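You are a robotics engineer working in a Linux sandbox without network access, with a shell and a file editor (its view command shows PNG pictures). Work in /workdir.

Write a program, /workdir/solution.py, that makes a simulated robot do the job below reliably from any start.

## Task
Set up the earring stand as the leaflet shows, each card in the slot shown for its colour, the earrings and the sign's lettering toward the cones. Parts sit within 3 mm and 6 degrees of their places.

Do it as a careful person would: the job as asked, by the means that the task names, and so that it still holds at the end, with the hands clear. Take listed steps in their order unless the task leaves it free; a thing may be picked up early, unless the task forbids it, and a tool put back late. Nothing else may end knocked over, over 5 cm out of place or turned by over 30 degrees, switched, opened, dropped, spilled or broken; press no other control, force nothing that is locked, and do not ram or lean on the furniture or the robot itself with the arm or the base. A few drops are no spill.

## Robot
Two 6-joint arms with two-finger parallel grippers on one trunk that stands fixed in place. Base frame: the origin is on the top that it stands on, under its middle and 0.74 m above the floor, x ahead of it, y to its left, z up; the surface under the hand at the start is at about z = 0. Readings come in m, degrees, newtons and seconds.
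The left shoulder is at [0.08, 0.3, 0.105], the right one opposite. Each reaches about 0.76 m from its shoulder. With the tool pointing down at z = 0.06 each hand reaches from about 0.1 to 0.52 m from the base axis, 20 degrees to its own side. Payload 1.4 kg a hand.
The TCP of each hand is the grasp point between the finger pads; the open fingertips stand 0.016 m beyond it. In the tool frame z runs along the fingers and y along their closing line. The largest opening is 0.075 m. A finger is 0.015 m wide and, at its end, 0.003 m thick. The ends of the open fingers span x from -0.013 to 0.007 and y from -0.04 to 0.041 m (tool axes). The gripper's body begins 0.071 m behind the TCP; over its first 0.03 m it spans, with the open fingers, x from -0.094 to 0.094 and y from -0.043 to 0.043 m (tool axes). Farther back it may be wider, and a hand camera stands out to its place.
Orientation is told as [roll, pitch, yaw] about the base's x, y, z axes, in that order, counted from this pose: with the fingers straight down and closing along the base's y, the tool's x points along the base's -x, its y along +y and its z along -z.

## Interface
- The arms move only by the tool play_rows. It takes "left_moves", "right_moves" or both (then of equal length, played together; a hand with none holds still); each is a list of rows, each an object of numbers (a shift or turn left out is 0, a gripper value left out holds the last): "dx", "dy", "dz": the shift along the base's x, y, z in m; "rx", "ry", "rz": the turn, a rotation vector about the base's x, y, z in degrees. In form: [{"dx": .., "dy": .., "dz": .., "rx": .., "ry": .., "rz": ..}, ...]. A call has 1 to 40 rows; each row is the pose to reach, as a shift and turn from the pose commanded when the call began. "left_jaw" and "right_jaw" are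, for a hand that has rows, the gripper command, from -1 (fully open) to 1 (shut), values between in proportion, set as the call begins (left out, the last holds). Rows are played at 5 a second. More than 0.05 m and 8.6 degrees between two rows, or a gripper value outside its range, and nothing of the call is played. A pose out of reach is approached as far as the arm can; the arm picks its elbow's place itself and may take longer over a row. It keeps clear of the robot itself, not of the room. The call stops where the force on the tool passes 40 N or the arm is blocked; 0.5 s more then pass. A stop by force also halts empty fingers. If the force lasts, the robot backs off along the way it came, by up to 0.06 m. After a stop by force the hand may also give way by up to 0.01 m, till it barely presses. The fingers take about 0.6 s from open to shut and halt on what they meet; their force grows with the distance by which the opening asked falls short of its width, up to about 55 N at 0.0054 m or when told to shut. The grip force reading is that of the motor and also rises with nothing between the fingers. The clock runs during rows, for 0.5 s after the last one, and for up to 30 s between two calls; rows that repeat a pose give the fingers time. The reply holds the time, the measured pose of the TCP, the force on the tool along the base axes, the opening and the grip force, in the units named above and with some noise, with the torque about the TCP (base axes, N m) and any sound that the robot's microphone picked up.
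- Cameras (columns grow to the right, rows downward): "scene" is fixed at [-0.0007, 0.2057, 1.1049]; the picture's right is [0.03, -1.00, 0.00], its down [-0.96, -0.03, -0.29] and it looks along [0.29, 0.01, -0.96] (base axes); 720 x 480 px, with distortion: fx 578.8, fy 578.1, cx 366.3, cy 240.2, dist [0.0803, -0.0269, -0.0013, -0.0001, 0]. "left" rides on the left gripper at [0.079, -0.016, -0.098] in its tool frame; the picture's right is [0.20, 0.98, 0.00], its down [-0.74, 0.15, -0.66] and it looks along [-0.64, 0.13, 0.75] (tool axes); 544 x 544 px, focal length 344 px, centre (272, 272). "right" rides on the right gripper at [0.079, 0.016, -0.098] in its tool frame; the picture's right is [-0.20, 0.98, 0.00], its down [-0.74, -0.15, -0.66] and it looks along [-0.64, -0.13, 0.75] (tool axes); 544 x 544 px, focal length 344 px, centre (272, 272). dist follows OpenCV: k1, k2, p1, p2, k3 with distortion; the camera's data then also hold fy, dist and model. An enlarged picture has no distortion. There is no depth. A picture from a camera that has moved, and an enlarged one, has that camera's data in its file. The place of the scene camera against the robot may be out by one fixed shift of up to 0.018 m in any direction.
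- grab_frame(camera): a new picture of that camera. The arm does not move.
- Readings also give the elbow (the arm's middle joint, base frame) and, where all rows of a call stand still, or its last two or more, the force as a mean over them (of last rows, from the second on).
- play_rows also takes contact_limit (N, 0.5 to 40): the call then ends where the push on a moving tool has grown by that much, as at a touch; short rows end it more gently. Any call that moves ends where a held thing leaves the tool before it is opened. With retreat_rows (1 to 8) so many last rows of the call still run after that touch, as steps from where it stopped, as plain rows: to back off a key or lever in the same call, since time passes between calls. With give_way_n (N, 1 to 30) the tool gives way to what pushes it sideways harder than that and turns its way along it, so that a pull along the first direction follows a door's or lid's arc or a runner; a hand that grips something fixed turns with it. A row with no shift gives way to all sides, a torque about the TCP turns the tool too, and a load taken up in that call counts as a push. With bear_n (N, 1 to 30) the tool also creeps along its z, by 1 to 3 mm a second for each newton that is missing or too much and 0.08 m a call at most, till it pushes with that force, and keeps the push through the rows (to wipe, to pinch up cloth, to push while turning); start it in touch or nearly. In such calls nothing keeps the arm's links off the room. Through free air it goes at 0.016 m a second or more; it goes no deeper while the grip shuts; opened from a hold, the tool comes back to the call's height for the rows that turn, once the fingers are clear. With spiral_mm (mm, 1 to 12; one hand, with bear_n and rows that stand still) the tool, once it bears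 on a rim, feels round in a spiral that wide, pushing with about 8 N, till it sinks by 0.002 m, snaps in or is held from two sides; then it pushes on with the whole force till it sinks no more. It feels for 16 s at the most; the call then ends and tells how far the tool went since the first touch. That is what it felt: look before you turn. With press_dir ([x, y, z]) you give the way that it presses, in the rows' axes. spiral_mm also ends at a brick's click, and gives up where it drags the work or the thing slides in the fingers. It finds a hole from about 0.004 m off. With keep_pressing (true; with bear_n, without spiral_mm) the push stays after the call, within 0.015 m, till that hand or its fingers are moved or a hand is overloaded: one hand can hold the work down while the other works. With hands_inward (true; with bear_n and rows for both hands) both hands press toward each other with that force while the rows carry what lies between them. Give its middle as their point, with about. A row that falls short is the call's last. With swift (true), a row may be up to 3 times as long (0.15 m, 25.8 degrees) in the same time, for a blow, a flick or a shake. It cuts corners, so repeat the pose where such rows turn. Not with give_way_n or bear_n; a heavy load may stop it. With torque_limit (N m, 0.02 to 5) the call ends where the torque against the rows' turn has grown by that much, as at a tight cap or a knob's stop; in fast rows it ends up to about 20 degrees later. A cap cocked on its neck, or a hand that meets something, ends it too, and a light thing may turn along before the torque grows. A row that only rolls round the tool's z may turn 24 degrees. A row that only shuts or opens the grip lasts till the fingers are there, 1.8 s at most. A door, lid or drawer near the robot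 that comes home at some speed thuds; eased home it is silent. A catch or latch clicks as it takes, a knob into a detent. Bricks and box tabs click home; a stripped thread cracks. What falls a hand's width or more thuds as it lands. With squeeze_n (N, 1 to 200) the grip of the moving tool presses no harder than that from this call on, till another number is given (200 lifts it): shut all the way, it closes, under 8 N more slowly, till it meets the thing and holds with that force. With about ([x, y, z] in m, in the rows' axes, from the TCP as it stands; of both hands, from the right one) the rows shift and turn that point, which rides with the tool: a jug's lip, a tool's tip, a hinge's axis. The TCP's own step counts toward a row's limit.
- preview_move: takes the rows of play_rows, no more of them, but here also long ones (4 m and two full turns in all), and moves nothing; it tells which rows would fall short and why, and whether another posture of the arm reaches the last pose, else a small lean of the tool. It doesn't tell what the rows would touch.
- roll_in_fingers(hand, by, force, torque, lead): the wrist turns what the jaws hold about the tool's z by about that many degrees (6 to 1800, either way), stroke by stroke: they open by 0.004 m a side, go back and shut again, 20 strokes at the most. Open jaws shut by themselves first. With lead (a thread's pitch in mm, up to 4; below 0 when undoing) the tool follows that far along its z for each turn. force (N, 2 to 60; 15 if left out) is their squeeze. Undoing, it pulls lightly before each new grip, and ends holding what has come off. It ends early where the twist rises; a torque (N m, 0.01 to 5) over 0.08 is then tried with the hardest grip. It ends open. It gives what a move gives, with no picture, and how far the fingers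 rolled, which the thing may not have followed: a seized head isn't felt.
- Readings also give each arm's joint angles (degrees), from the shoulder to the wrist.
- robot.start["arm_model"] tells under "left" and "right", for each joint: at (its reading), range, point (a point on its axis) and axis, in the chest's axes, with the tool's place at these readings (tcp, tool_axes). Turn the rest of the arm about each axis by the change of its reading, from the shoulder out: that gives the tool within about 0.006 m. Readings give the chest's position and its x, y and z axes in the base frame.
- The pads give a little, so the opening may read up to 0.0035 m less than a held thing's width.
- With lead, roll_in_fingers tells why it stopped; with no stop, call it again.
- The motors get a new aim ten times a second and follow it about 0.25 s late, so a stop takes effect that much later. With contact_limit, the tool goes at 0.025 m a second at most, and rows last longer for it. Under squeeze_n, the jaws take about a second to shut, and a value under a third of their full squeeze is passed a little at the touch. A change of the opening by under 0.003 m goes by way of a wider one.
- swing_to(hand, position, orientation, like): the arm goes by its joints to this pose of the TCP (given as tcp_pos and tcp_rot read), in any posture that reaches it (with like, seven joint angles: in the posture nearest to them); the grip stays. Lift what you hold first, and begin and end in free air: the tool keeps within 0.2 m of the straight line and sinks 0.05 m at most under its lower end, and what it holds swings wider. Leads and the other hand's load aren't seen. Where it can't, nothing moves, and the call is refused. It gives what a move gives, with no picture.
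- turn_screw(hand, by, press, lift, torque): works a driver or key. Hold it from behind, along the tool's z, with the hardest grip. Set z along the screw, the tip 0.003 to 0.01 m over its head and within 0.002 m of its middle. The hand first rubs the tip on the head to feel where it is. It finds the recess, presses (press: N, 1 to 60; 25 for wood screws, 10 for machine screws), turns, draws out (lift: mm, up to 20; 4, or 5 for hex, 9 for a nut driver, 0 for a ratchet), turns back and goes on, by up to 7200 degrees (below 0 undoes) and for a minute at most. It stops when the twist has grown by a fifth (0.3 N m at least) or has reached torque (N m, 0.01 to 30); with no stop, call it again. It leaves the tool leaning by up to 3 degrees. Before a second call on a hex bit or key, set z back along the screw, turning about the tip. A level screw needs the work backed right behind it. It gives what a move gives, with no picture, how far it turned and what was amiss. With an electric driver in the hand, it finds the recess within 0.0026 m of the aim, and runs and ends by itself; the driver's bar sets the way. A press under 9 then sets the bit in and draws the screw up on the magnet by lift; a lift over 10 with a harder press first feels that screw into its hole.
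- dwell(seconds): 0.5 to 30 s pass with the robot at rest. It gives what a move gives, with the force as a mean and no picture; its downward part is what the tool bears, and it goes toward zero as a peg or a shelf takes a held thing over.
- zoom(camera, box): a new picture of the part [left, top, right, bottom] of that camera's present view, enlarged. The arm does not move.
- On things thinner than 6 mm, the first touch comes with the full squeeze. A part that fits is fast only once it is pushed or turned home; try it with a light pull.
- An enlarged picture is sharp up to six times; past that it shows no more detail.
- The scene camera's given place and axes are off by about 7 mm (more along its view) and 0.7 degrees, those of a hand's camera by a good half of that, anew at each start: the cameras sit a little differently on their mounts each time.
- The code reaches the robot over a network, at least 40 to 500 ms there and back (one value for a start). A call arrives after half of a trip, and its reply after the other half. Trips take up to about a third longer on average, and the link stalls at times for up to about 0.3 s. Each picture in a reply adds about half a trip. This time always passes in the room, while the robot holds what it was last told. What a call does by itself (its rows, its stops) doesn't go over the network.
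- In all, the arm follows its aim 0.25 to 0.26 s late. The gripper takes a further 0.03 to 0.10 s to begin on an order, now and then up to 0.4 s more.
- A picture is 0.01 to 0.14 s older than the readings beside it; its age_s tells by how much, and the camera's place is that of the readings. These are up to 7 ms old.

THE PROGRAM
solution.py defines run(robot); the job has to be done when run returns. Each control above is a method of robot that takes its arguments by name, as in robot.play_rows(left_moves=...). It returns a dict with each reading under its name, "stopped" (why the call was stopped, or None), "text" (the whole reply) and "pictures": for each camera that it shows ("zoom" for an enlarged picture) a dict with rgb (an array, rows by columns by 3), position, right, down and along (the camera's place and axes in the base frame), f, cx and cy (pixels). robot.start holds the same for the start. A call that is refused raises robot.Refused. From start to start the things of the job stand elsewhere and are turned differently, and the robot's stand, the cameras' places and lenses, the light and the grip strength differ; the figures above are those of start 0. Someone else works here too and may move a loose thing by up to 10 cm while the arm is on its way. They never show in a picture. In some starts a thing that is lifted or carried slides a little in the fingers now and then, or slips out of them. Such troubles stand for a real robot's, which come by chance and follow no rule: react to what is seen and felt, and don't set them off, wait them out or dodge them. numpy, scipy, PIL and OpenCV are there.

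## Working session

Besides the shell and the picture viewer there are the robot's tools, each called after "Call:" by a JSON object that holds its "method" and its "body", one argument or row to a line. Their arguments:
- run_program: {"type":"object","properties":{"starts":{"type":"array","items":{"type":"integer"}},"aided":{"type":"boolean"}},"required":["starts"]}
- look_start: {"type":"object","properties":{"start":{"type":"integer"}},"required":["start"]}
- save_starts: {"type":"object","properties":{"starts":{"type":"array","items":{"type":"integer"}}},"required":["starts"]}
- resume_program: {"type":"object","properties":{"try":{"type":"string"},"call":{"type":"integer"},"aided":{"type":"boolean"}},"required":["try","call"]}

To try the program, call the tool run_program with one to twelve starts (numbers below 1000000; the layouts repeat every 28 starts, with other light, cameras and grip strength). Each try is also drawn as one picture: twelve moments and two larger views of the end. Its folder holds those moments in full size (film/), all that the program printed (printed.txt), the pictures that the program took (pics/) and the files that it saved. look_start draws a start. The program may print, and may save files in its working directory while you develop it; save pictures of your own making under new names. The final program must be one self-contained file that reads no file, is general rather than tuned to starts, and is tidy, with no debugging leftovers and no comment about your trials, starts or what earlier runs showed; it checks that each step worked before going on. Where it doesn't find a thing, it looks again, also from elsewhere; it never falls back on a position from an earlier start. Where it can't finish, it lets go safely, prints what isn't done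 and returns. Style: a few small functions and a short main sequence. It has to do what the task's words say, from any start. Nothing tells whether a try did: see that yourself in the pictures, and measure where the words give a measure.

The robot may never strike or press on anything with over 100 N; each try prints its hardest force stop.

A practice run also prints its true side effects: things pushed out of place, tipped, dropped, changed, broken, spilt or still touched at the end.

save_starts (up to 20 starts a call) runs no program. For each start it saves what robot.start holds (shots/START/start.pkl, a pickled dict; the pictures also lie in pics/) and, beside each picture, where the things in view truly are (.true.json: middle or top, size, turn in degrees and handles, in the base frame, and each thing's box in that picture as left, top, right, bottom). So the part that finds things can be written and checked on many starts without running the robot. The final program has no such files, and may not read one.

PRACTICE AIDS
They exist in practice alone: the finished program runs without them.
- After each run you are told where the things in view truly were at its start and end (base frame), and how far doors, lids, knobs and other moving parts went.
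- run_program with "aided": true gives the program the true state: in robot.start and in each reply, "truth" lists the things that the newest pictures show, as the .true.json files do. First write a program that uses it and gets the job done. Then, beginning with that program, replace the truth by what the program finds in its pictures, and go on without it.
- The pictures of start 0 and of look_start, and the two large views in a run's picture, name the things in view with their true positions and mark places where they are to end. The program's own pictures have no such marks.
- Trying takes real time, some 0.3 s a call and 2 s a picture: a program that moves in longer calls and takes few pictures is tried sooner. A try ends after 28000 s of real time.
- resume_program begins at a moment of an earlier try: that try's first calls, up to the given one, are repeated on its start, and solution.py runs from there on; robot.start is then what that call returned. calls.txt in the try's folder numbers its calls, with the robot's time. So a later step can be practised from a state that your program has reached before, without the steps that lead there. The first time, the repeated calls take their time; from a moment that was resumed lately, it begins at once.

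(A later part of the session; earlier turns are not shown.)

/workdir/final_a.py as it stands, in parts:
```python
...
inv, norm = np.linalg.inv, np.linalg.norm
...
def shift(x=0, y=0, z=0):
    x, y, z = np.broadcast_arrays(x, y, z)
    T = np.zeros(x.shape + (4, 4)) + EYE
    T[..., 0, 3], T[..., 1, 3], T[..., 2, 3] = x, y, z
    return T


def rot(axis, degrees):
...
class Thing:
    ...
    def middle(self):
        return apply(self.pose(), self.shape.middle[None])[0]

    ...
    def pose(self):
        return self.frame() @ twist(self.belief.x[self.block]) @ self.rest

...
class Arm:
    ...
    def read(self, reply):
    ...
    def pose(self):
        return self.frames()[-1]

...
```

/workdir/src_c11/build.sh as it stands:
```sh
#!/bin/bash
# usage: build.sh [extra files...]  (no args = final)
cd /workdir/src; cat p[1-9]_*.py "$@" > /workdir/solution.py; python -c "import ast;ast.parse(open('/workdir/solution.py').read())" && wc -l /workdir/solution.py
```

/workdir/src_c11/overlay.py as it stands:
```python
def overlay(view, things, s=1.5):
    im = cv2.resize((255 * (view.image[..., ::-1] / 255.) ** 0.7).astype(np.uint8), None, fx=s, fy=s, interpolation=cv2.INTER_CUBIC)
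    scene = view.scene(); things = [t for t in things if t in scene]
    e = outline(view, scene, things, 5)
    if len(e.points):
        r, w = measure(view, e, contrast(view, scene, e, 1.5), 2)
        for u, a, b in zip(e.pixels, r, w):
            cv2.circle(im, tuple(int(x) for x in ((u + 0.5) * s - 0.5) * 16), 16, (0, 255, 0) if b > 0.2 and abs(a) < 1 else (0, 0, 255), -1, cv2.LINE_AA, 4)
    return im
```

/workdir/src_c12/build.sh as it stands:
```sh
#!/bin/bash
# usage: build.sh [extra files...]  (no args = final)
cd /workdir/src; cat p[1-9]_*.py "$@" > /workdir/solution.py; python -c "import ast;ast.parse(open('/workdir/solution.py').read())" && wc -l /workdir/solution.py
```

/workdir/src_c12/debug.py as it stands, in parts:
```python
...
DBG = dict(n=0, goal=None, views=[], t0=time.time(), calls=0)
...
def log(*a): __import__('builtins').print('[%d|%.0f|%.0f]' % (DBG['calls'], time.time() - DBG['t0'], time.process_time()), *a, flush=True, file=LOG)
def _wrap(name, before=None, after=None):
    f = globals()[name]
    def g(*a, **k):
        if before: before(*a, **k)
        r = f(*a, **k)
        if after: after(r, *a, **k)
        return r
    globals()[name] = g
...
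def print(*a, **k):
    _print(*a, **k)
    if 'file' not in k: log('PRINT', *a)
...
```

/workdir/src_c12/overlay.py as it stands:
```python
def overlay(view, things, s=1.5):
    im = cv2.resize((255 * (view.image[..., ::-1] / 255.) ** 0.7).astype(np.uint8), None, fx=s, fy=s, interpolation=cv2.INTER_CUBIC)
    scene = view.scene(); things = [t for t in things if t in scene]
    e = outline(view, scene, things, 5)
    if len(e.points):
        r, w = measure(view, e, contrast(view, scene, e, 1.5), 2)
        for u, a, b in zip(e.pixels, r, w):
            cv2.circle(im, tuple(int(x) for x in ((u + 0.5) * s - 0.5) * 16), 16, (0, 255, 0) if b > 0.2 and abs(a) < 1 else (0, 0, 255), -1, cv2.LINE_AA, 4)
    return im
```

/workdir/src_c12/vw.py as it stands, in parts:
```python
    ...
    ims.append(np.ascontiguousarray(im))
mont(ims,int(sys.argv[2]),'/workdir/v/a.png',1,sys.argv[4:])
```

View /workdir/v/front.png

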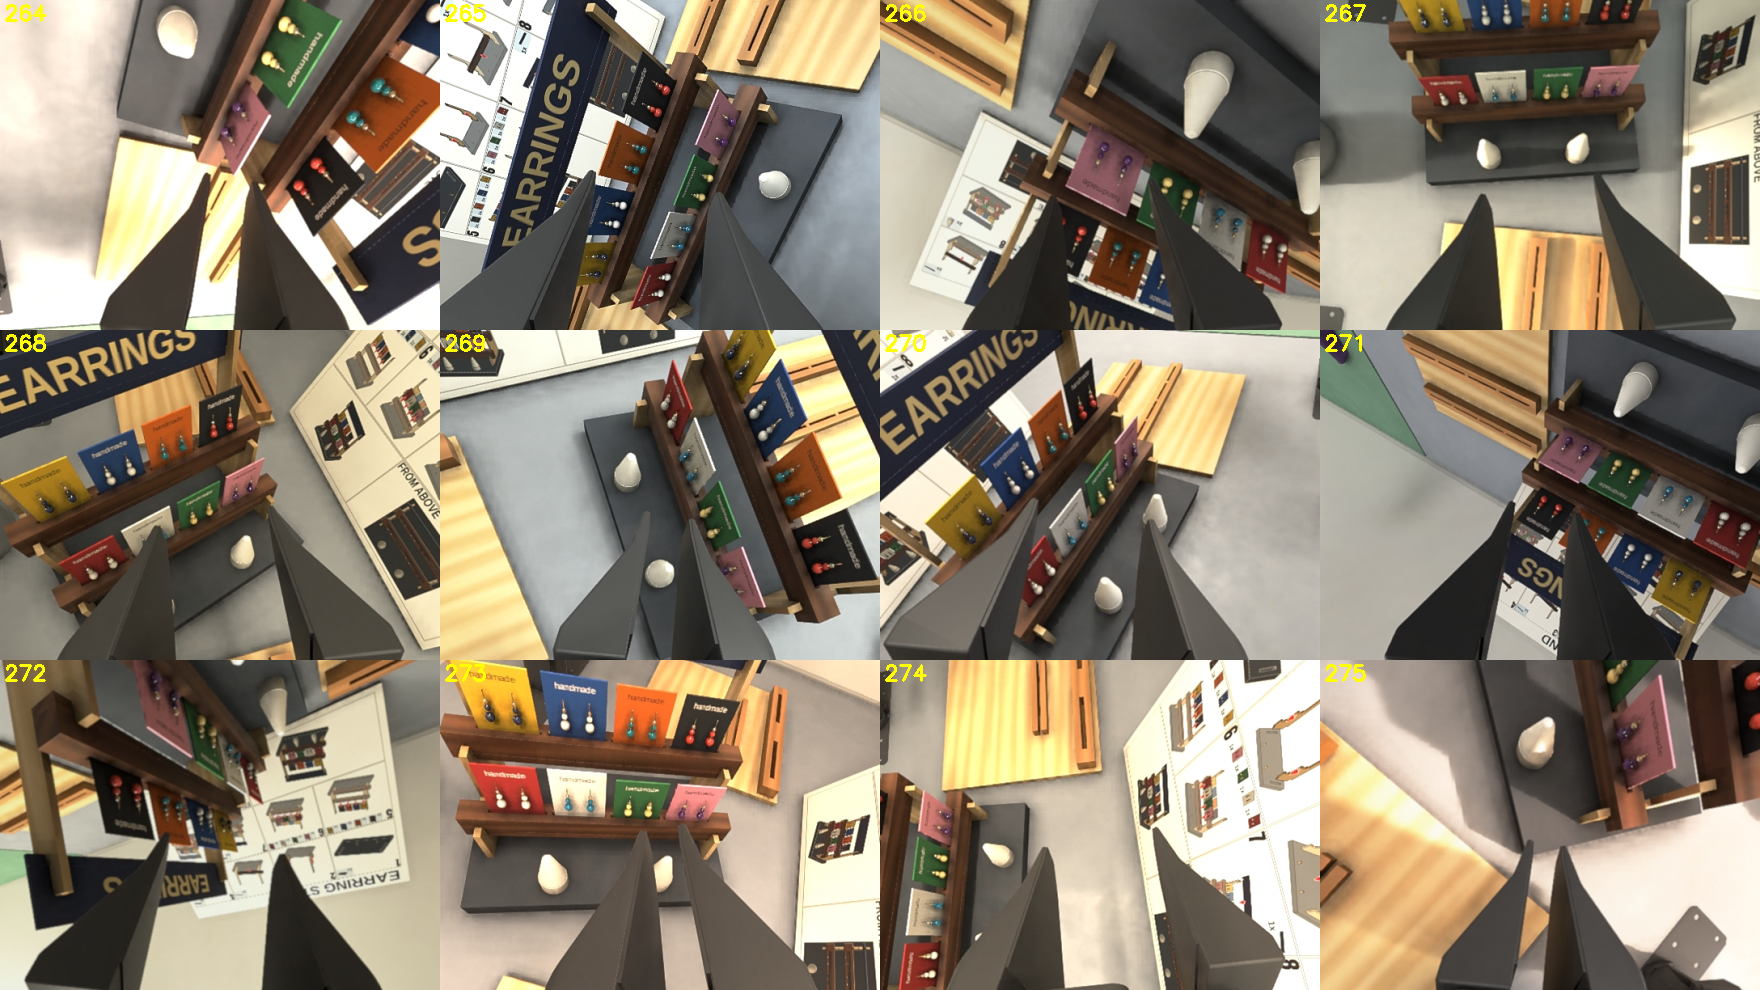

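```bash
cd /workdir; cat src/debug.py; head -c 600 runs/029_start275/calls.txt; ls shots | head -3; python - <<'E'
import json,glob
f=sorted(glob.glob('/workdir/shots/0/**/*.true.json',recursive=True))
d=json.load(open([x for x in f if 'scene' in x][0]));d=d if isinstance(d,list) else d.get('things',d)
for t in d:
    if 'card' in t['name'] and ('red' in t['name'] or 'board' in t['name']) or 'plinth' in t['name']: print(t)
E
```

```text
# ================= DEBUG
import pickle, time, traceback
np.set_printoptions(precision=1, suppress=True, linewidth=200)
DBG = dict(n=0, goal=None, views=[], t0=time.time(), calls=0)
LOG = open('log.txt', 'w')
def log(*a): __import__('builtins').print('[%d|%.0f|%.0f]' % (DBG['calls'], time.time() - DBG['t0'], time.process_time()), *a, flush=True, file=LOG)
def _wrap(name, before=None, after=None):
    f = globals()[name]
    def g(*a, **k):
        if before: before(*a, **k)
        r = f(*a, **k)
        if after: after(r, *a, **k)
        return r
    globals()[name] = g
def _rel(b):
    if not DBG['goal']: return ''
    part, seat, turn = DBG['goal']
    if not part.found(): return ''
    S = seat_pose(b, part, seat); X = inv(S) @ part.pose() @ inv(turn)
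    return 'rel %s' % (change(EYE, X) / UNITS)
def _obs(m, b, view, *wanted):
    DBG['n'] += 1; DBG['calls'] += 1
    cv2.imwrite('ov%03d.jpg' % DBG['n'], overlay(view, [t for t in b.placed() if t is not b.table]), [1, 88])
    DBG['views'].append(dict(n=DBG['n'], png=cv2.imencode('.jpg', view.image.astype(np.uint8), [1, 96])[1], f=view.f, c=view.centre, T=view.camera.pose(), cam=view.camera.name,
        things=[(t.name, t.pose(), t.parent.name if t.parent else None) for t in view.things if t.found()], spheres=[a.spheres() for a in b.arms]))
    log('  ov%d' % DBG['n'], view.camera.name, ' '.join('%s%s%.0f' % ('*' * (t in wanted), t.name[:4], x * 100) for t, x in m.items()), _rel(b))
_wrap('observe', after=_obs)
_drive = drive
def drive(b, arm, postures, touching=False):
    try: _drive(b, arm, postures, touching)
    finally:
        r = DBG['reply']; T = joint_frames(arm.side, postures[-1])[-1]
        log('    ', arm.name[0], len(postures), traceback.extract_stack()[-2].name, 'err', change(T, arm.reading)[:3] / MM, 'F', r[arm.name + '_wrist_force'], 'op %.1f' % (arm.opening * 1e3), _rel(b), r['stopped'] or '', *[l for l in r['text'].split('\n') if not any(l.startswith(k) for k in ('time', 'left_', 'right_', 'chest', 'left joints', 'right joints'))], *[a.q for a in b.arms if 'out of reach' in r['text']])
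def _sj(r, b, arm, o, **k): log('     jaws', arm.name[0], '%.1f -> %.1f' % (o * 1e3, arm.opening * 1e3), DBG['reply'][arm.name + '_gripper_force'])
_wrap('set_jaws', after=_sj)
_read = Arm.read
def _rd(self, reply): DBG['reply'] = reply; DBG['calls'] += self.side > 0 and self.q is not None; _read(self, reply)
Arm.read = _rd
def _ins(b, part, seat, turn): DBG['goal'] = part, seat, turn; log('INSERT', part.name)
_wrap('insert', before=_ins)
def _tk(b, part, arm, grip, *a): DBG['goal'] = None; log('fric', arm.friction * 10, 'bias', arm.bias * 10); log('TAKE', part.name, arm.name, 'at', grip.pose[:3, 3] * 1e3, 'z', grip.pose[:3, 2], 'x', grip.pose[:3, 0])
_wrap('take', before=_tk)

def _vt(t):
    T = t.pose(); return '%s yaw %.0f up %.2f' % (t.middle() * 1e3, np.degrees(np.arctan2(T[1, 0], T[0, 0])), T[2, 2])
_spot = spot
def spot(view, things, guesses=()):
    r = _spot(view, things, guesses); log('   spotted', *[t.name + ' ' + _vt(t) for t in r]); return r
_wrap('best_fit', after=lambda r, v, t, g: log('     fit', t.name, '%.2f' % r.score))
_wrap('assign', after=lambda r, c: log('   assign', r))
_wrap('inspect', after=lambda r, b, t, *a: log('   inspected', t.name, r, _vt(t)))
_wrap('sort_cards', after=lambda r, b: log('CARDS', [c for c in sorted(b.cards, key=lambda c: (b.cards[c].pivot[1, 3], b.cards[c].pivot[0, 3]))]))
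_wrap('plan_route', after=lambda r, b, p, s: log('ROUTE', p.name, r[0] and [x.arm.name for x in r[0]], '%.1f' % r[2]))
def _rec(b, p): DBG['goal'] = None; log('RECOVER', p.name, [(f.name, f.lineno) for f in traceback.extract_tb(__import__('sys').exc_info()[2])][-6:])
_wrap('recover', before=_rec)
_print = print
def print(*a, **k):
    _print(*a, **k)
    if 'file' not in k: log('PRINT', *a)
def _sv(r, b):
    for t in [b.plinth] + b.rails + b.cones: log('FOUND', t.name, _vt(t))
    log('SURVEYED')
    if globals().get('ONLY_SURVEY'): raise Trouble('survey only')
_wrap('survey', after=_sv)
_run = run
def run(robot):
    try: _run(robot)
    except Exception: log(traceback.format_exc()); _print(traceback.format_exc()[-600:])
    pickle.dump(DBG['views'], open('views.pkl', 'wb'))
_wrap('mark_score', after=lambda r, *a: log('     mark %.2f' % r))
_wrap('relocate', before=lambda b, t: (DBG.update(watch=t.name), log('RELOCATE', t.name)))
_wrap('review', before=lambda b: log('REVIEW'))
class _Spy:
    def __init__(s, r): s.r = r
    def __getattr__(s, k):
        f = getattr(s.r, k)
        if k not in ('grab_frame', 'zoom'): return f
        def g(**a):
            r = f(**a); T = r.get('truth') or []; T = T['things'] if isinstance(T, dict) else T
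            for t in T:
                if t['centre'][2] > .04: DBG.setdefault('true', {})[t['name'] + ('' if 'card' in t['name'] else str(np.round(np.array(t['centre']) * 20)))] = t
                if DBG.get('watch') and all(w in t['name'] for w in DBG['watch'].split()):
                    line = ' '.join(str(t.get(k)) for k in ('name', 'centre', 'yaw', 'tilt', 'foot_top_z'))
                    if line not in DBG.setdefault('told', set()) and t['centre'][2] < .2: DBG['told'].add(line); log('      TRUTH', line)
            return r
        return g
_run2 = run
def run(robot): _run2(_Spy(robot))
_wrap('calibrate', before=lambda b: log('CALIBRATE'))
_wrap('loosen', before=lambda b: log('PRINT LOOSEN'))
_wrap('drag', before=lambda b, p: log('PRINT DRAG', p.name, _vt(p)), after=lambda r, b, p: log('PRINT DRAGGED to', p.last * 1e3))
def _ln(b): return ' '.join('%s %.1f' % (n[:3], np.degrees(c.pose()[2, 1])) + ''.join('(%s)' % t['tilt'] for k, t in DBG.get('true', {}).items() if k.startswith(n)) for n, c in b.cards.items() if c.seat)
def _end(r, b):
    DBG['true'] = {}; T = b.robot.grab_frame(camera='scene').get('truth') or []; T = T['things'] if isinstance(T, dict) else T
    __import__('json').dump(T, open('end.json', 'w'))
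_wrap('clear_hands', after=_end)
_wrap('leaning_cards', after=lambda r, b, s, l: log('LEAN', s[0].name[:3], l, _ln(b)))
_wrap('review', after=lambda r, b: log('LEAN review', _ln(b)))
_wrap('straighten', before=lambda b, c: log('PRINT STRAIGHTEN', c.name))
_wrap('prop_up', before=lambda b, c, s: DBG.update(goal=(c, s, EYE)), after=lambda r, b, c, s: log('PROP', c.name, _rel(b)))
1 3.3 s play_rows
2 5.7 s play_rows
3 8.2 s play_rows
4 10.9 s play_rows
5 13.3 s play_rows
6 13.4 s zoom
7 15.7 s zoom
8 22.4 s play_rows
9 22.5 s grab_frame
10 28.8 s play_rows
11 28.9 s zoom
12 36.4 s play_rows
13 37.5 s play_rows
14 37.6 s grab_frame
15 43.6 s play_rows
16 43.8 s grab_frame
17 51.1 s play_rows
18 52.9 s play_rows
19 53.0 s grab_frame
20 56.7 s play_rows
21 56.8 s grab_frame
22 62.0 s play_rows
23 66.7 s play_rows
24 66.8 s zoom
25 73.2 s play_rows
26 73.3 s zoom
27 78.1 s play_rows
28 78.3 s zoom
29 84.9 s play_rows
30 85.0 s grab_frame
31 90.8 s play_rows
32 96.5 s play_r0
1
10
{'name': 'slate plinth', 'centre': [0.305, 0.239, 0.018], 'size': [0.28, 0.184, 0.036], 'yaw': -94.0, 'tilt': 0, 'foot_top_z': [0.0, 0.036], 'box': [281, 199, 430, 298]}
{'name': 'red display card', 'centre': [0.408, -0.088, 0.044], 'size': [0.048, 0.009, 0.064], 'yaw': -90.0, 'tilt': 4, 'foot_top_z': [0.012, 0.076], 'box': [507, 186, 540, 198]}
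```

```bash
cd /workdir; cat > src/pm.py <<'E'
# pm.py run from to cols size: montage of the program's pictures
import sys,glob,cv2,numpy as np,os
d,a,b,c,s=sys.argv[1],*map(int,sys.argv[2:6]);n=lambda f:int(os.path.basename(f).split('_')[0]);ims=[]
for f in sorted(glob.glob(f'/workdir/runs/{d}/pics/*.png'),key=n):
    if a<=n(f)<=b: im=cv2.resize(cv2.imread(f),(s,s),interpolation=cv2.INTER_AREA);cv2.putText(im,os.path.basename(f)[:-4],(4,16),0,.5,(0,255,255),2);ims.append(im)
while len(ims)%c: ims.append(0*ims[0])
cv2.imwrite('/workdir/v/a.png',np.vstack([np.hstack(ims[i:i+c]) for i in range(0,len(ims),c)]));print(len(ims))
E
python src/pm.py 029_start266 700 999 10 170; tail -3 runs/029_start266/calls.txt; grep -n "def pose_costs" -A22 src/p5_plan.py
```

```text
60
861 1566.9 s play_rows
862 1567.0 s grab_frame
863 1573.8 s play_rows
183:def pose_costs(bench, arm, part, grip, poses, rise):
184-    """How awkward it is to hold the part at these poses by these grips and to raise it from there."""
185-    tools = poses @ grip.pose
186-    q = arm.solve(np.array([tools, shift(z=rise) @ tools, tools @ shift(z=-0.04)]))
187-    room = np.minimum(joint_room(q), np.nan_to_num(q[..., 2]) - 22)
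188-    costs = np.where(room[:2].min(0) > 2, np.clip(12 - room[:2].min(0), 0, None) / 4 + (room[2] < 2), np.inf)
189-    clearance = gauge(bench, arm, skip=(part, bench.other(arm)))
190-    for which, weight in ((0, 1), (1, 0.5), (2, 0.5)):
191-        k = np.flatnonzero(np.isfinite(costs) & (room[which] > 0))
192-        if len(k):
193-            gaps = clearance(q[which, k], grip.width[k] + 0.008)
194-            if not which:
195-                shut = clearance(q[0, k], grip.width[k])
196-                gaps = np.minimum(gaps, shut - 0.0015 * (shut < gaps - 0.0005))
197-            costs[k] += weight * np.clip(0.014 - gaps, 0, None) / 0.006
198-            costs[k[gaps < 0.0015]] += 3 if which == 2 else np.inf
199-    return costs
200-
201-
202-def sight_costs(arm, part, grip):
203-    """How badly the hand's own camera sees the part's mating points with these grips."""
204-    points = apply(inv(grip.pose @ arm.camera.pivot), part.kind.mates)
205-    slopes = points[..., :2] / np.maximum(points[..., 2:], 1e-3)
```

View /workdir/v/a.png

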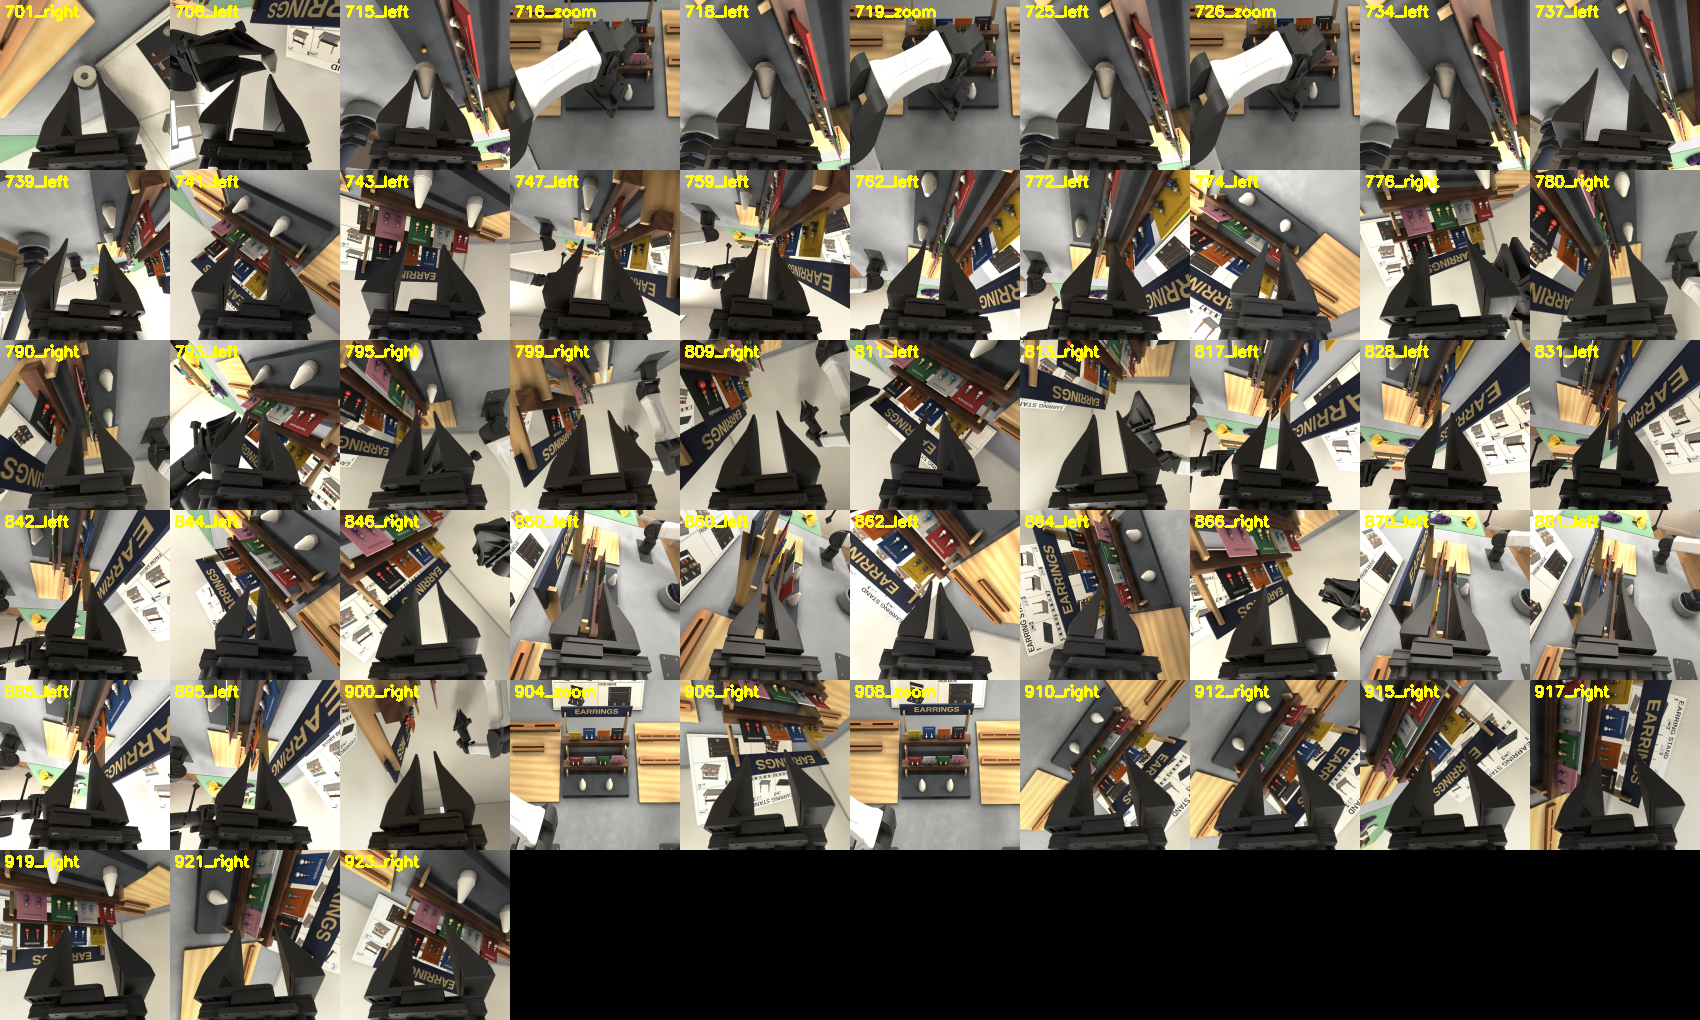

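```bash
cd /workdir/src; python - <<'E'
s=open('debug.py').read()
a=s.index('def _ln(b)');b=s.index('def _end')
s=s[:a]+'''def _off(b, c): return (inv(b.plinth.pose() @ c.seat.pose) @ np.r_[c.middle(), 1])[1] * 1e3 - c.shape.middle[1] * 1e3
def _toff(c, t):
    p = DBG.get('plinth')
    if not p: return 0
    return (inv(shift(*p['centre'][:2]) @ rot('z', p['yaw']) @ c.seat.pose) @ np.r_[t['centre'], 1])[1] * 1e3 + 3.7
def _ln(b, only=None):
    return ' '.join('%s %.1f/%.1f' % (n[:3], np.degrees(c.pose()[2, 1]), _off(b, c)) + ''.join('(%s/%.1f)' % (t['tilt'], _toff(c, t)) for k, t in DBG.get('true', {}).items() if k.startswith(n))
                    for n, c in b.cards.items() if c.seat and only in (None, c)) + ' rails ' + ' '.join('%.1f' % _off(b, r) for r in sorted(b.rails, key=lambda r: r.middle()[2]) if r.seat)
def _sn(r, b, p, s):
    if p.seat and 'card' in p.name: log('SET', _ln(b, p))
_wrap('release', after=_sn)
'''+s[b:]
s=s.replace("                if t['centre'][2] > .04:","                if 'plinth' in t['name']: DBG['plinth'] = t\n                if t['centre'][2] > .04:")
s=s.replace("    if 'file' not in k: log('PRINT', *a)","    if 'file' not in k: log('PRINT', *a)\n    if isinstance(a[-1], Exception) and not isinstance(a[-1], Trouble): log('FAULT', traceback.format_exc())")
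open('debug.py','w').write(s)
E
./build.sh overlay.py debug.py
```

```text
2479 /workdir/solution.py
```

Call:
{"method": "run_program", "body": {
  "starts": [266,275,271,262],
  "aided": true
}}

```text
start 266: the program ran to its end; ended at 1133 s after 592 calls; force stops 0; side effects: none; picture: runs/030_start266/film.png
truly, at the start (base frame, m): slate plinth middle [0.319, 0.054, 0.018], turned -90.0 degrees; stepped side middle [0.447, 0.43, 0.112], turned 0.0 degrees; slotted rail middle [0.238, 0.4, 0.022], turned -84.0 degrees; ring cone middle [0.16, -0.152, 0.027], turned 93.0 degrees; stepped side middle [0.447, 0.286, 0.112], turned 0.0 degrees; slotted rail middle [0.148, 0.296, 0.013], turned 86.0 degrees; ring cone middle [0.516, -0.186, 0.01], turned -111.0 degrees; red display card middle [0.408, -0.288, 0.044], turned -90.0 degrees; white display card middle [0.328, -0.344, 0.044], turned -90.0 degrees; green display card middle [0.408, -0.176, 0.044], turned -90.0 degrees; pink display card middle [0.328, -0.232, 0.044], turned -90.0 degrees; yellow display card middle [0.328, -0.288, 0.044], turned -90.0 degrees; blue display card middle [0.408, -0.344, 0.044], turned -90.0 degrees; orange display card middle [0.328, -0.176, 0.044], turned -90.0 degrees; black display card middle [0.408, -0.232, 0.044], turned -90.0 degrees; earring sign middle [0.377, 0.355, 0.033], turned -90.0 degrees
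truly, at the end (base frame, m): slate plinth middle [0.319, 0.054, 0.018], turned -90.0 degrees; stepped side middle [0.341, 0.174, 0.107], turned -90.0 degrees; slotted rail middle [0.303, 0.054, 0.06], turned 90.0 degrees; ring cone middle [0.253, 0.11, 0.049], turned -51.0 degrees; stepped side middle [0.342, -0.066, 0.107], turned -90.0 degrees; slotted rail middle [0.351, 0.054, 0.11], turned 90.0 degrees; ring cone middle [0.253, -0.002, 0.049], turned -161.0 degrees; red display card middle [0.297, 0.137, 0.093], turned -90.0 degrees; white display card middle [0.296, 0.082, 0.093], turned -90.0 degrees; green display card middle [0.297, 0.026, 0.093], turned -90.0 degrees; pink display card middle [0.297, -0.03, 0.093], turned -90.0 degrees; yellow display card middle [0.345, 0.138, 0.143], turned -90.0 degrees; blue display card middle [0.346, 0.082, 0.143], turned -90.0 degrees; orange display card middle [0.345, 0.027, 0.143], turned -90.0 degrees; black display card middle [0.346, -0.029, 0.143], turned -90.0 degrees; earring sign middle [0.389, 0.054, 0.203], turned -90.0 degrees
The stand is set up.

start 275: the program ran to its end; ended at 1811 s after 854 calls; force stops 0; side effects: none; picture: runs/030_start275/film.png
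truly, at the start (base frame, m): slate plinth middle [0.337, 0.138, 0.018], turned 146.0 degrees; stepped side middle [0.448, 0.541, 0.112], turned 1.0 degrees; slotted rail middle [0.326, 0.481, 0.022], turned -98.0 degrees; ring cone middle [0.58, -0.17, 0.027], turned -167.0 degrees; stepped side middle [0.45, 0.397, 0.112], turned 1.0 degrees; slotted rail middle [0.229, 0.495, 0.022], turned -99.0 degrees; ring cone middle [0.46, -0.328, 0.027], turned 150.0 degrees; red display card middle [0.408, -0.188, 0.044], turned -90.0 degrees; white display card middle [0.328, -0.244, 0.044], turned -90.0 degrees; green display card middle [0.408, -0.076, 0.044], turned -90.0 degrees; pink display card middle [0.328, -0.132, 0.044], turned -90.0 degrees; yellow display card middle [0.328, -0.188, 0.044], turned -90.0 degrees; blue display card middle [0.408, -0.244, 0.044], turned -90.0 degrees; black display card middle [0.408, -0.132, 0.044], turned -90.0 degrees; earring sign middle [0.379, 0.465, 0.033], turned -89.0 degrees; card board middle [0.339, -0.16, 0.012], turned -90.0 degrees
truly, at the end (base frame, m): slate plinth middle [0.337, 0.138, 0.018], turned 146.0 degrees; stepped side middle [0.423, 0.052, 0.107], turned 146.0 degrees; slotted rail middle [0.319, 0.111, 0.11], turned 146.0 degrees; ring cone middle [0.421, 0.161, 0.049], turned 80.0 degrees; stepped side middle [0.225, 0.186, 0.107], turned 146.0 degrees; slotted rail middle [0.346, 0.151, 0.06], turned 146.0 degrees; ring cone middle [0.328, 0.224, 0.049], turned 110.0 degrees; red display card middle [0.418, 0.108, 0.093], turned 146.0 degrees; white display card middle [0.372, 0.139, 0.093], turned 146.0 degrees; green display card middle [0.326, 0.17, 0.093], turned 146.0 degrees; pink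 display card middle [0.279, 0.202, 0.093], turned 146.0 degrees; yellow display card middle [0.391, 0.067, 0.143], turned 146.0 degrees; blue display card middle [0.345, 0.099, 0.143], turned 146.0 degrees; orange display card middle [0.299, 0.131, 0.143], turned 146.0 degrees; black display card middle [0.252, 0.163, 0.143], turned 146.0 degrees; earring sign middle [0.297, 0.079, 0.203], turned 146.0 degrees
Trying again: matmul: Input operand 1 does not have enough dimensions (has 0, gufunc core with signature (n?,k),(k,m?)->(n?,m?) requires 1)
Trying again: matmul: Input operand 1 does not have enough dimensions (has 0, gufunc core with signature (n?,k),(k,m?)->(n?,m?) requires 1)
Trying again: the right arm was stopped: stopped in row 13 (right hand): the held thing left the tool; the commanded pose is now the measured one
Trying again: the green card isn't where it was
The stand is set up.

start 271: the program ran to its end; ended at 1213 s after 613 calls; force stops 0; side effects: none; picture: runs/030_start271/film.png
truly, at the start (base frame, m): slate plinth middle [0.304, 0.24, 0.018], turned -90.0 degrees; stepped side middle [0.447, 0.63, 0.112], turned 0.0 degrees; slotted rail middle [0.309, 0.555, 0.022], turned -90.0 degrees; ring cone middle [0.462, -0.139, 0.036], turned 97.0 degrees; stepped side middle [0.447, 0.486, 0.112], turned 0.0 degrees; slotted rail middle [0.151, 0.471, 0.019], turned 32.0 degrees; ring cone middle [0.168, 0.123, 0.027], turned -53.0 degrees; red display card middle [0.408, -0.088, 0.044], turned -90.0 degrees; white display card middle [0.328, -0.144, 0.044], turned -90.0 degrees; green display card middle [0.408, 0.024, 0.044], turned -90.0 degrees; pink display card middle [0.328, -0.032, 0.044], turned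 -90.0 degrees; yellow display card middle [0.328, -0.088, 0.044], turned -90.0 degrees; blue display card middle [0.408, -0.144, 0.044], turned -90.0 degrees; orange display card middle [0.328, 0.024, 0.044], turned -90.0 degrees; black display card middle [0.408, -0.032, 0.044], turned -90.0 degrees; earring sign middle [0.377, 0.555, 0.033], turned -90.0 degrees
truly, at the end (base frame, m): slate plinth middle [0.304, 0.24, 0.018], turned -90.0 degrees; stepped side middle [0.326, 0.12, 0.107], turned -90.0 degrees; slotted rail middle [0.336, 0.24, 0.11], turned 90.0 degrees; ring cone middle [0.238, 0.297, 0.049], turned 47.0 degrees; stepped side middle [0.327, 0.36, 0.107], turned -90.0 degrees; slotted rail middle [0.288, 0.24, 0.06], turned 90.0 degrees; ring cone middle [0.238, 0.184, 0.049], turned -110.0 degrees; red display card middle [0.283, 0.324, 0.093], turned -90.0 degrees; white display card middle [0.283, 0.269, 0.093], turned -90.0 degrees; green display card middle [0.283, 0.213, 0.093], turned -90.0 degrees; pink display card middle [0.281, 0.157, 0.093], turned -90.0 degrees; yellow display card middle [0.331, 0.324, 0.143], turned -90.0 degrees; blue display card middle [0.331, 0.269, 0.143], turned -90.0 degrees; orange display card middle [0.331, 0.212, 0.143], turned -90.0 degrees; black display card middle [0.331, 0.157, 0.143], turned -90.0 degrees; earring sign middle [0.375, 0.24, 0.203], turned -90.0 degrees
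The stand is set up.

start 262: the program ran to its end; ended at 1434 s after 626 calls; force stops 0; side effects: none; picture: runs/030_start262/film.png
truly, at the start (base frame, m): slate plinth middle [0.344, 0.003, 0.018], turned -5.0 degrees; stepped side middle [0.444, 0.437, 0.112], turned -1.0 degrees; slotted rail middle [0.557, 0.41, 0.013], turned 97.0 degrees; ring cone middle [0.257, -0.288, 0.036], turned -132.0 degrees; stepped side middle [0.441, 0.293, 0.112], turned -1.0 degrees; slotted rail middle [0.256, 0.292, 0.022], turned 65.0 degrees; ring cone middle [0.524, -0.265, 0.027], turned -86.0 degrees; red display card middle [0.408, -0.288, 0.044], turned -90.0 degrees; white display card middle [0.328, -0.344, 0.044], turned -90.0 degrees; green display card middle [0.408, -0.176, 0.044], turned -90.0 degrees; pink display card middle [0.328, -0.232, 0.044], turned -90.0 degrees; yellow display card middle [0.328, -0.288, 0.044], turned -90.0 degrees; blue display card middle [0.408, -0.344, 0.044], turned -90.0 degrees; black display card middle [0.408, -0.232, 0.044], turned -90.0 degrees; earring sign middle [0.372, 0.363, 0.033], turned -91.0 degrees; card board middle [0.339, -0.26, 0.012], turned -90.0 degrees
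truly, at the end (base frame, m): slate plinth middle [0.344, 0.003, 0.018], turned -5.0 degrees; stepped side middle [0.466, 0.015, 0.107], turned -5.0 degrees; slotted rail middle [0.347, 0.035, 0.11], turned -5.0 degrees; ring cone middle [0.283, -0.059, 0.049], turned 122.0 degrees; stepped side middle [0.226, 0.035, 0.107], turned -5.0 degrees; slotted rail middle [0.343, -0.013, 0.06], turned -5.0 degrees; ring cone middle [0.394, -0.068, 0.049], turned -68.0 degrees; red display card middle [0.259, -0.01, 0.093], turned -5.0 degrees; white display card middle [0.315, -0.015, 0.093], turned -5.0 degrees; green display card middle [0.37, -0.021, 0.093], turned -5.0 degrees; pink display card middle [0.426, -0.025, 0.093], turned -5.0 degrees; yellow display card middle [0.263, 0.037, 0.143], turned -5.0 degrees; blue display card middle [0.318, 0.031, 0.143], turned -5.0 degrees; orange display card middle [0.374, 0.028, 0.143], turned -5.0 degrees; black display card middle [0.43, 0.023, 0.143], turned -5.0 degrees; earring sign middle [0.35, 0.073, 0.203], turned -5.0 degrees
The stand is set up.
```

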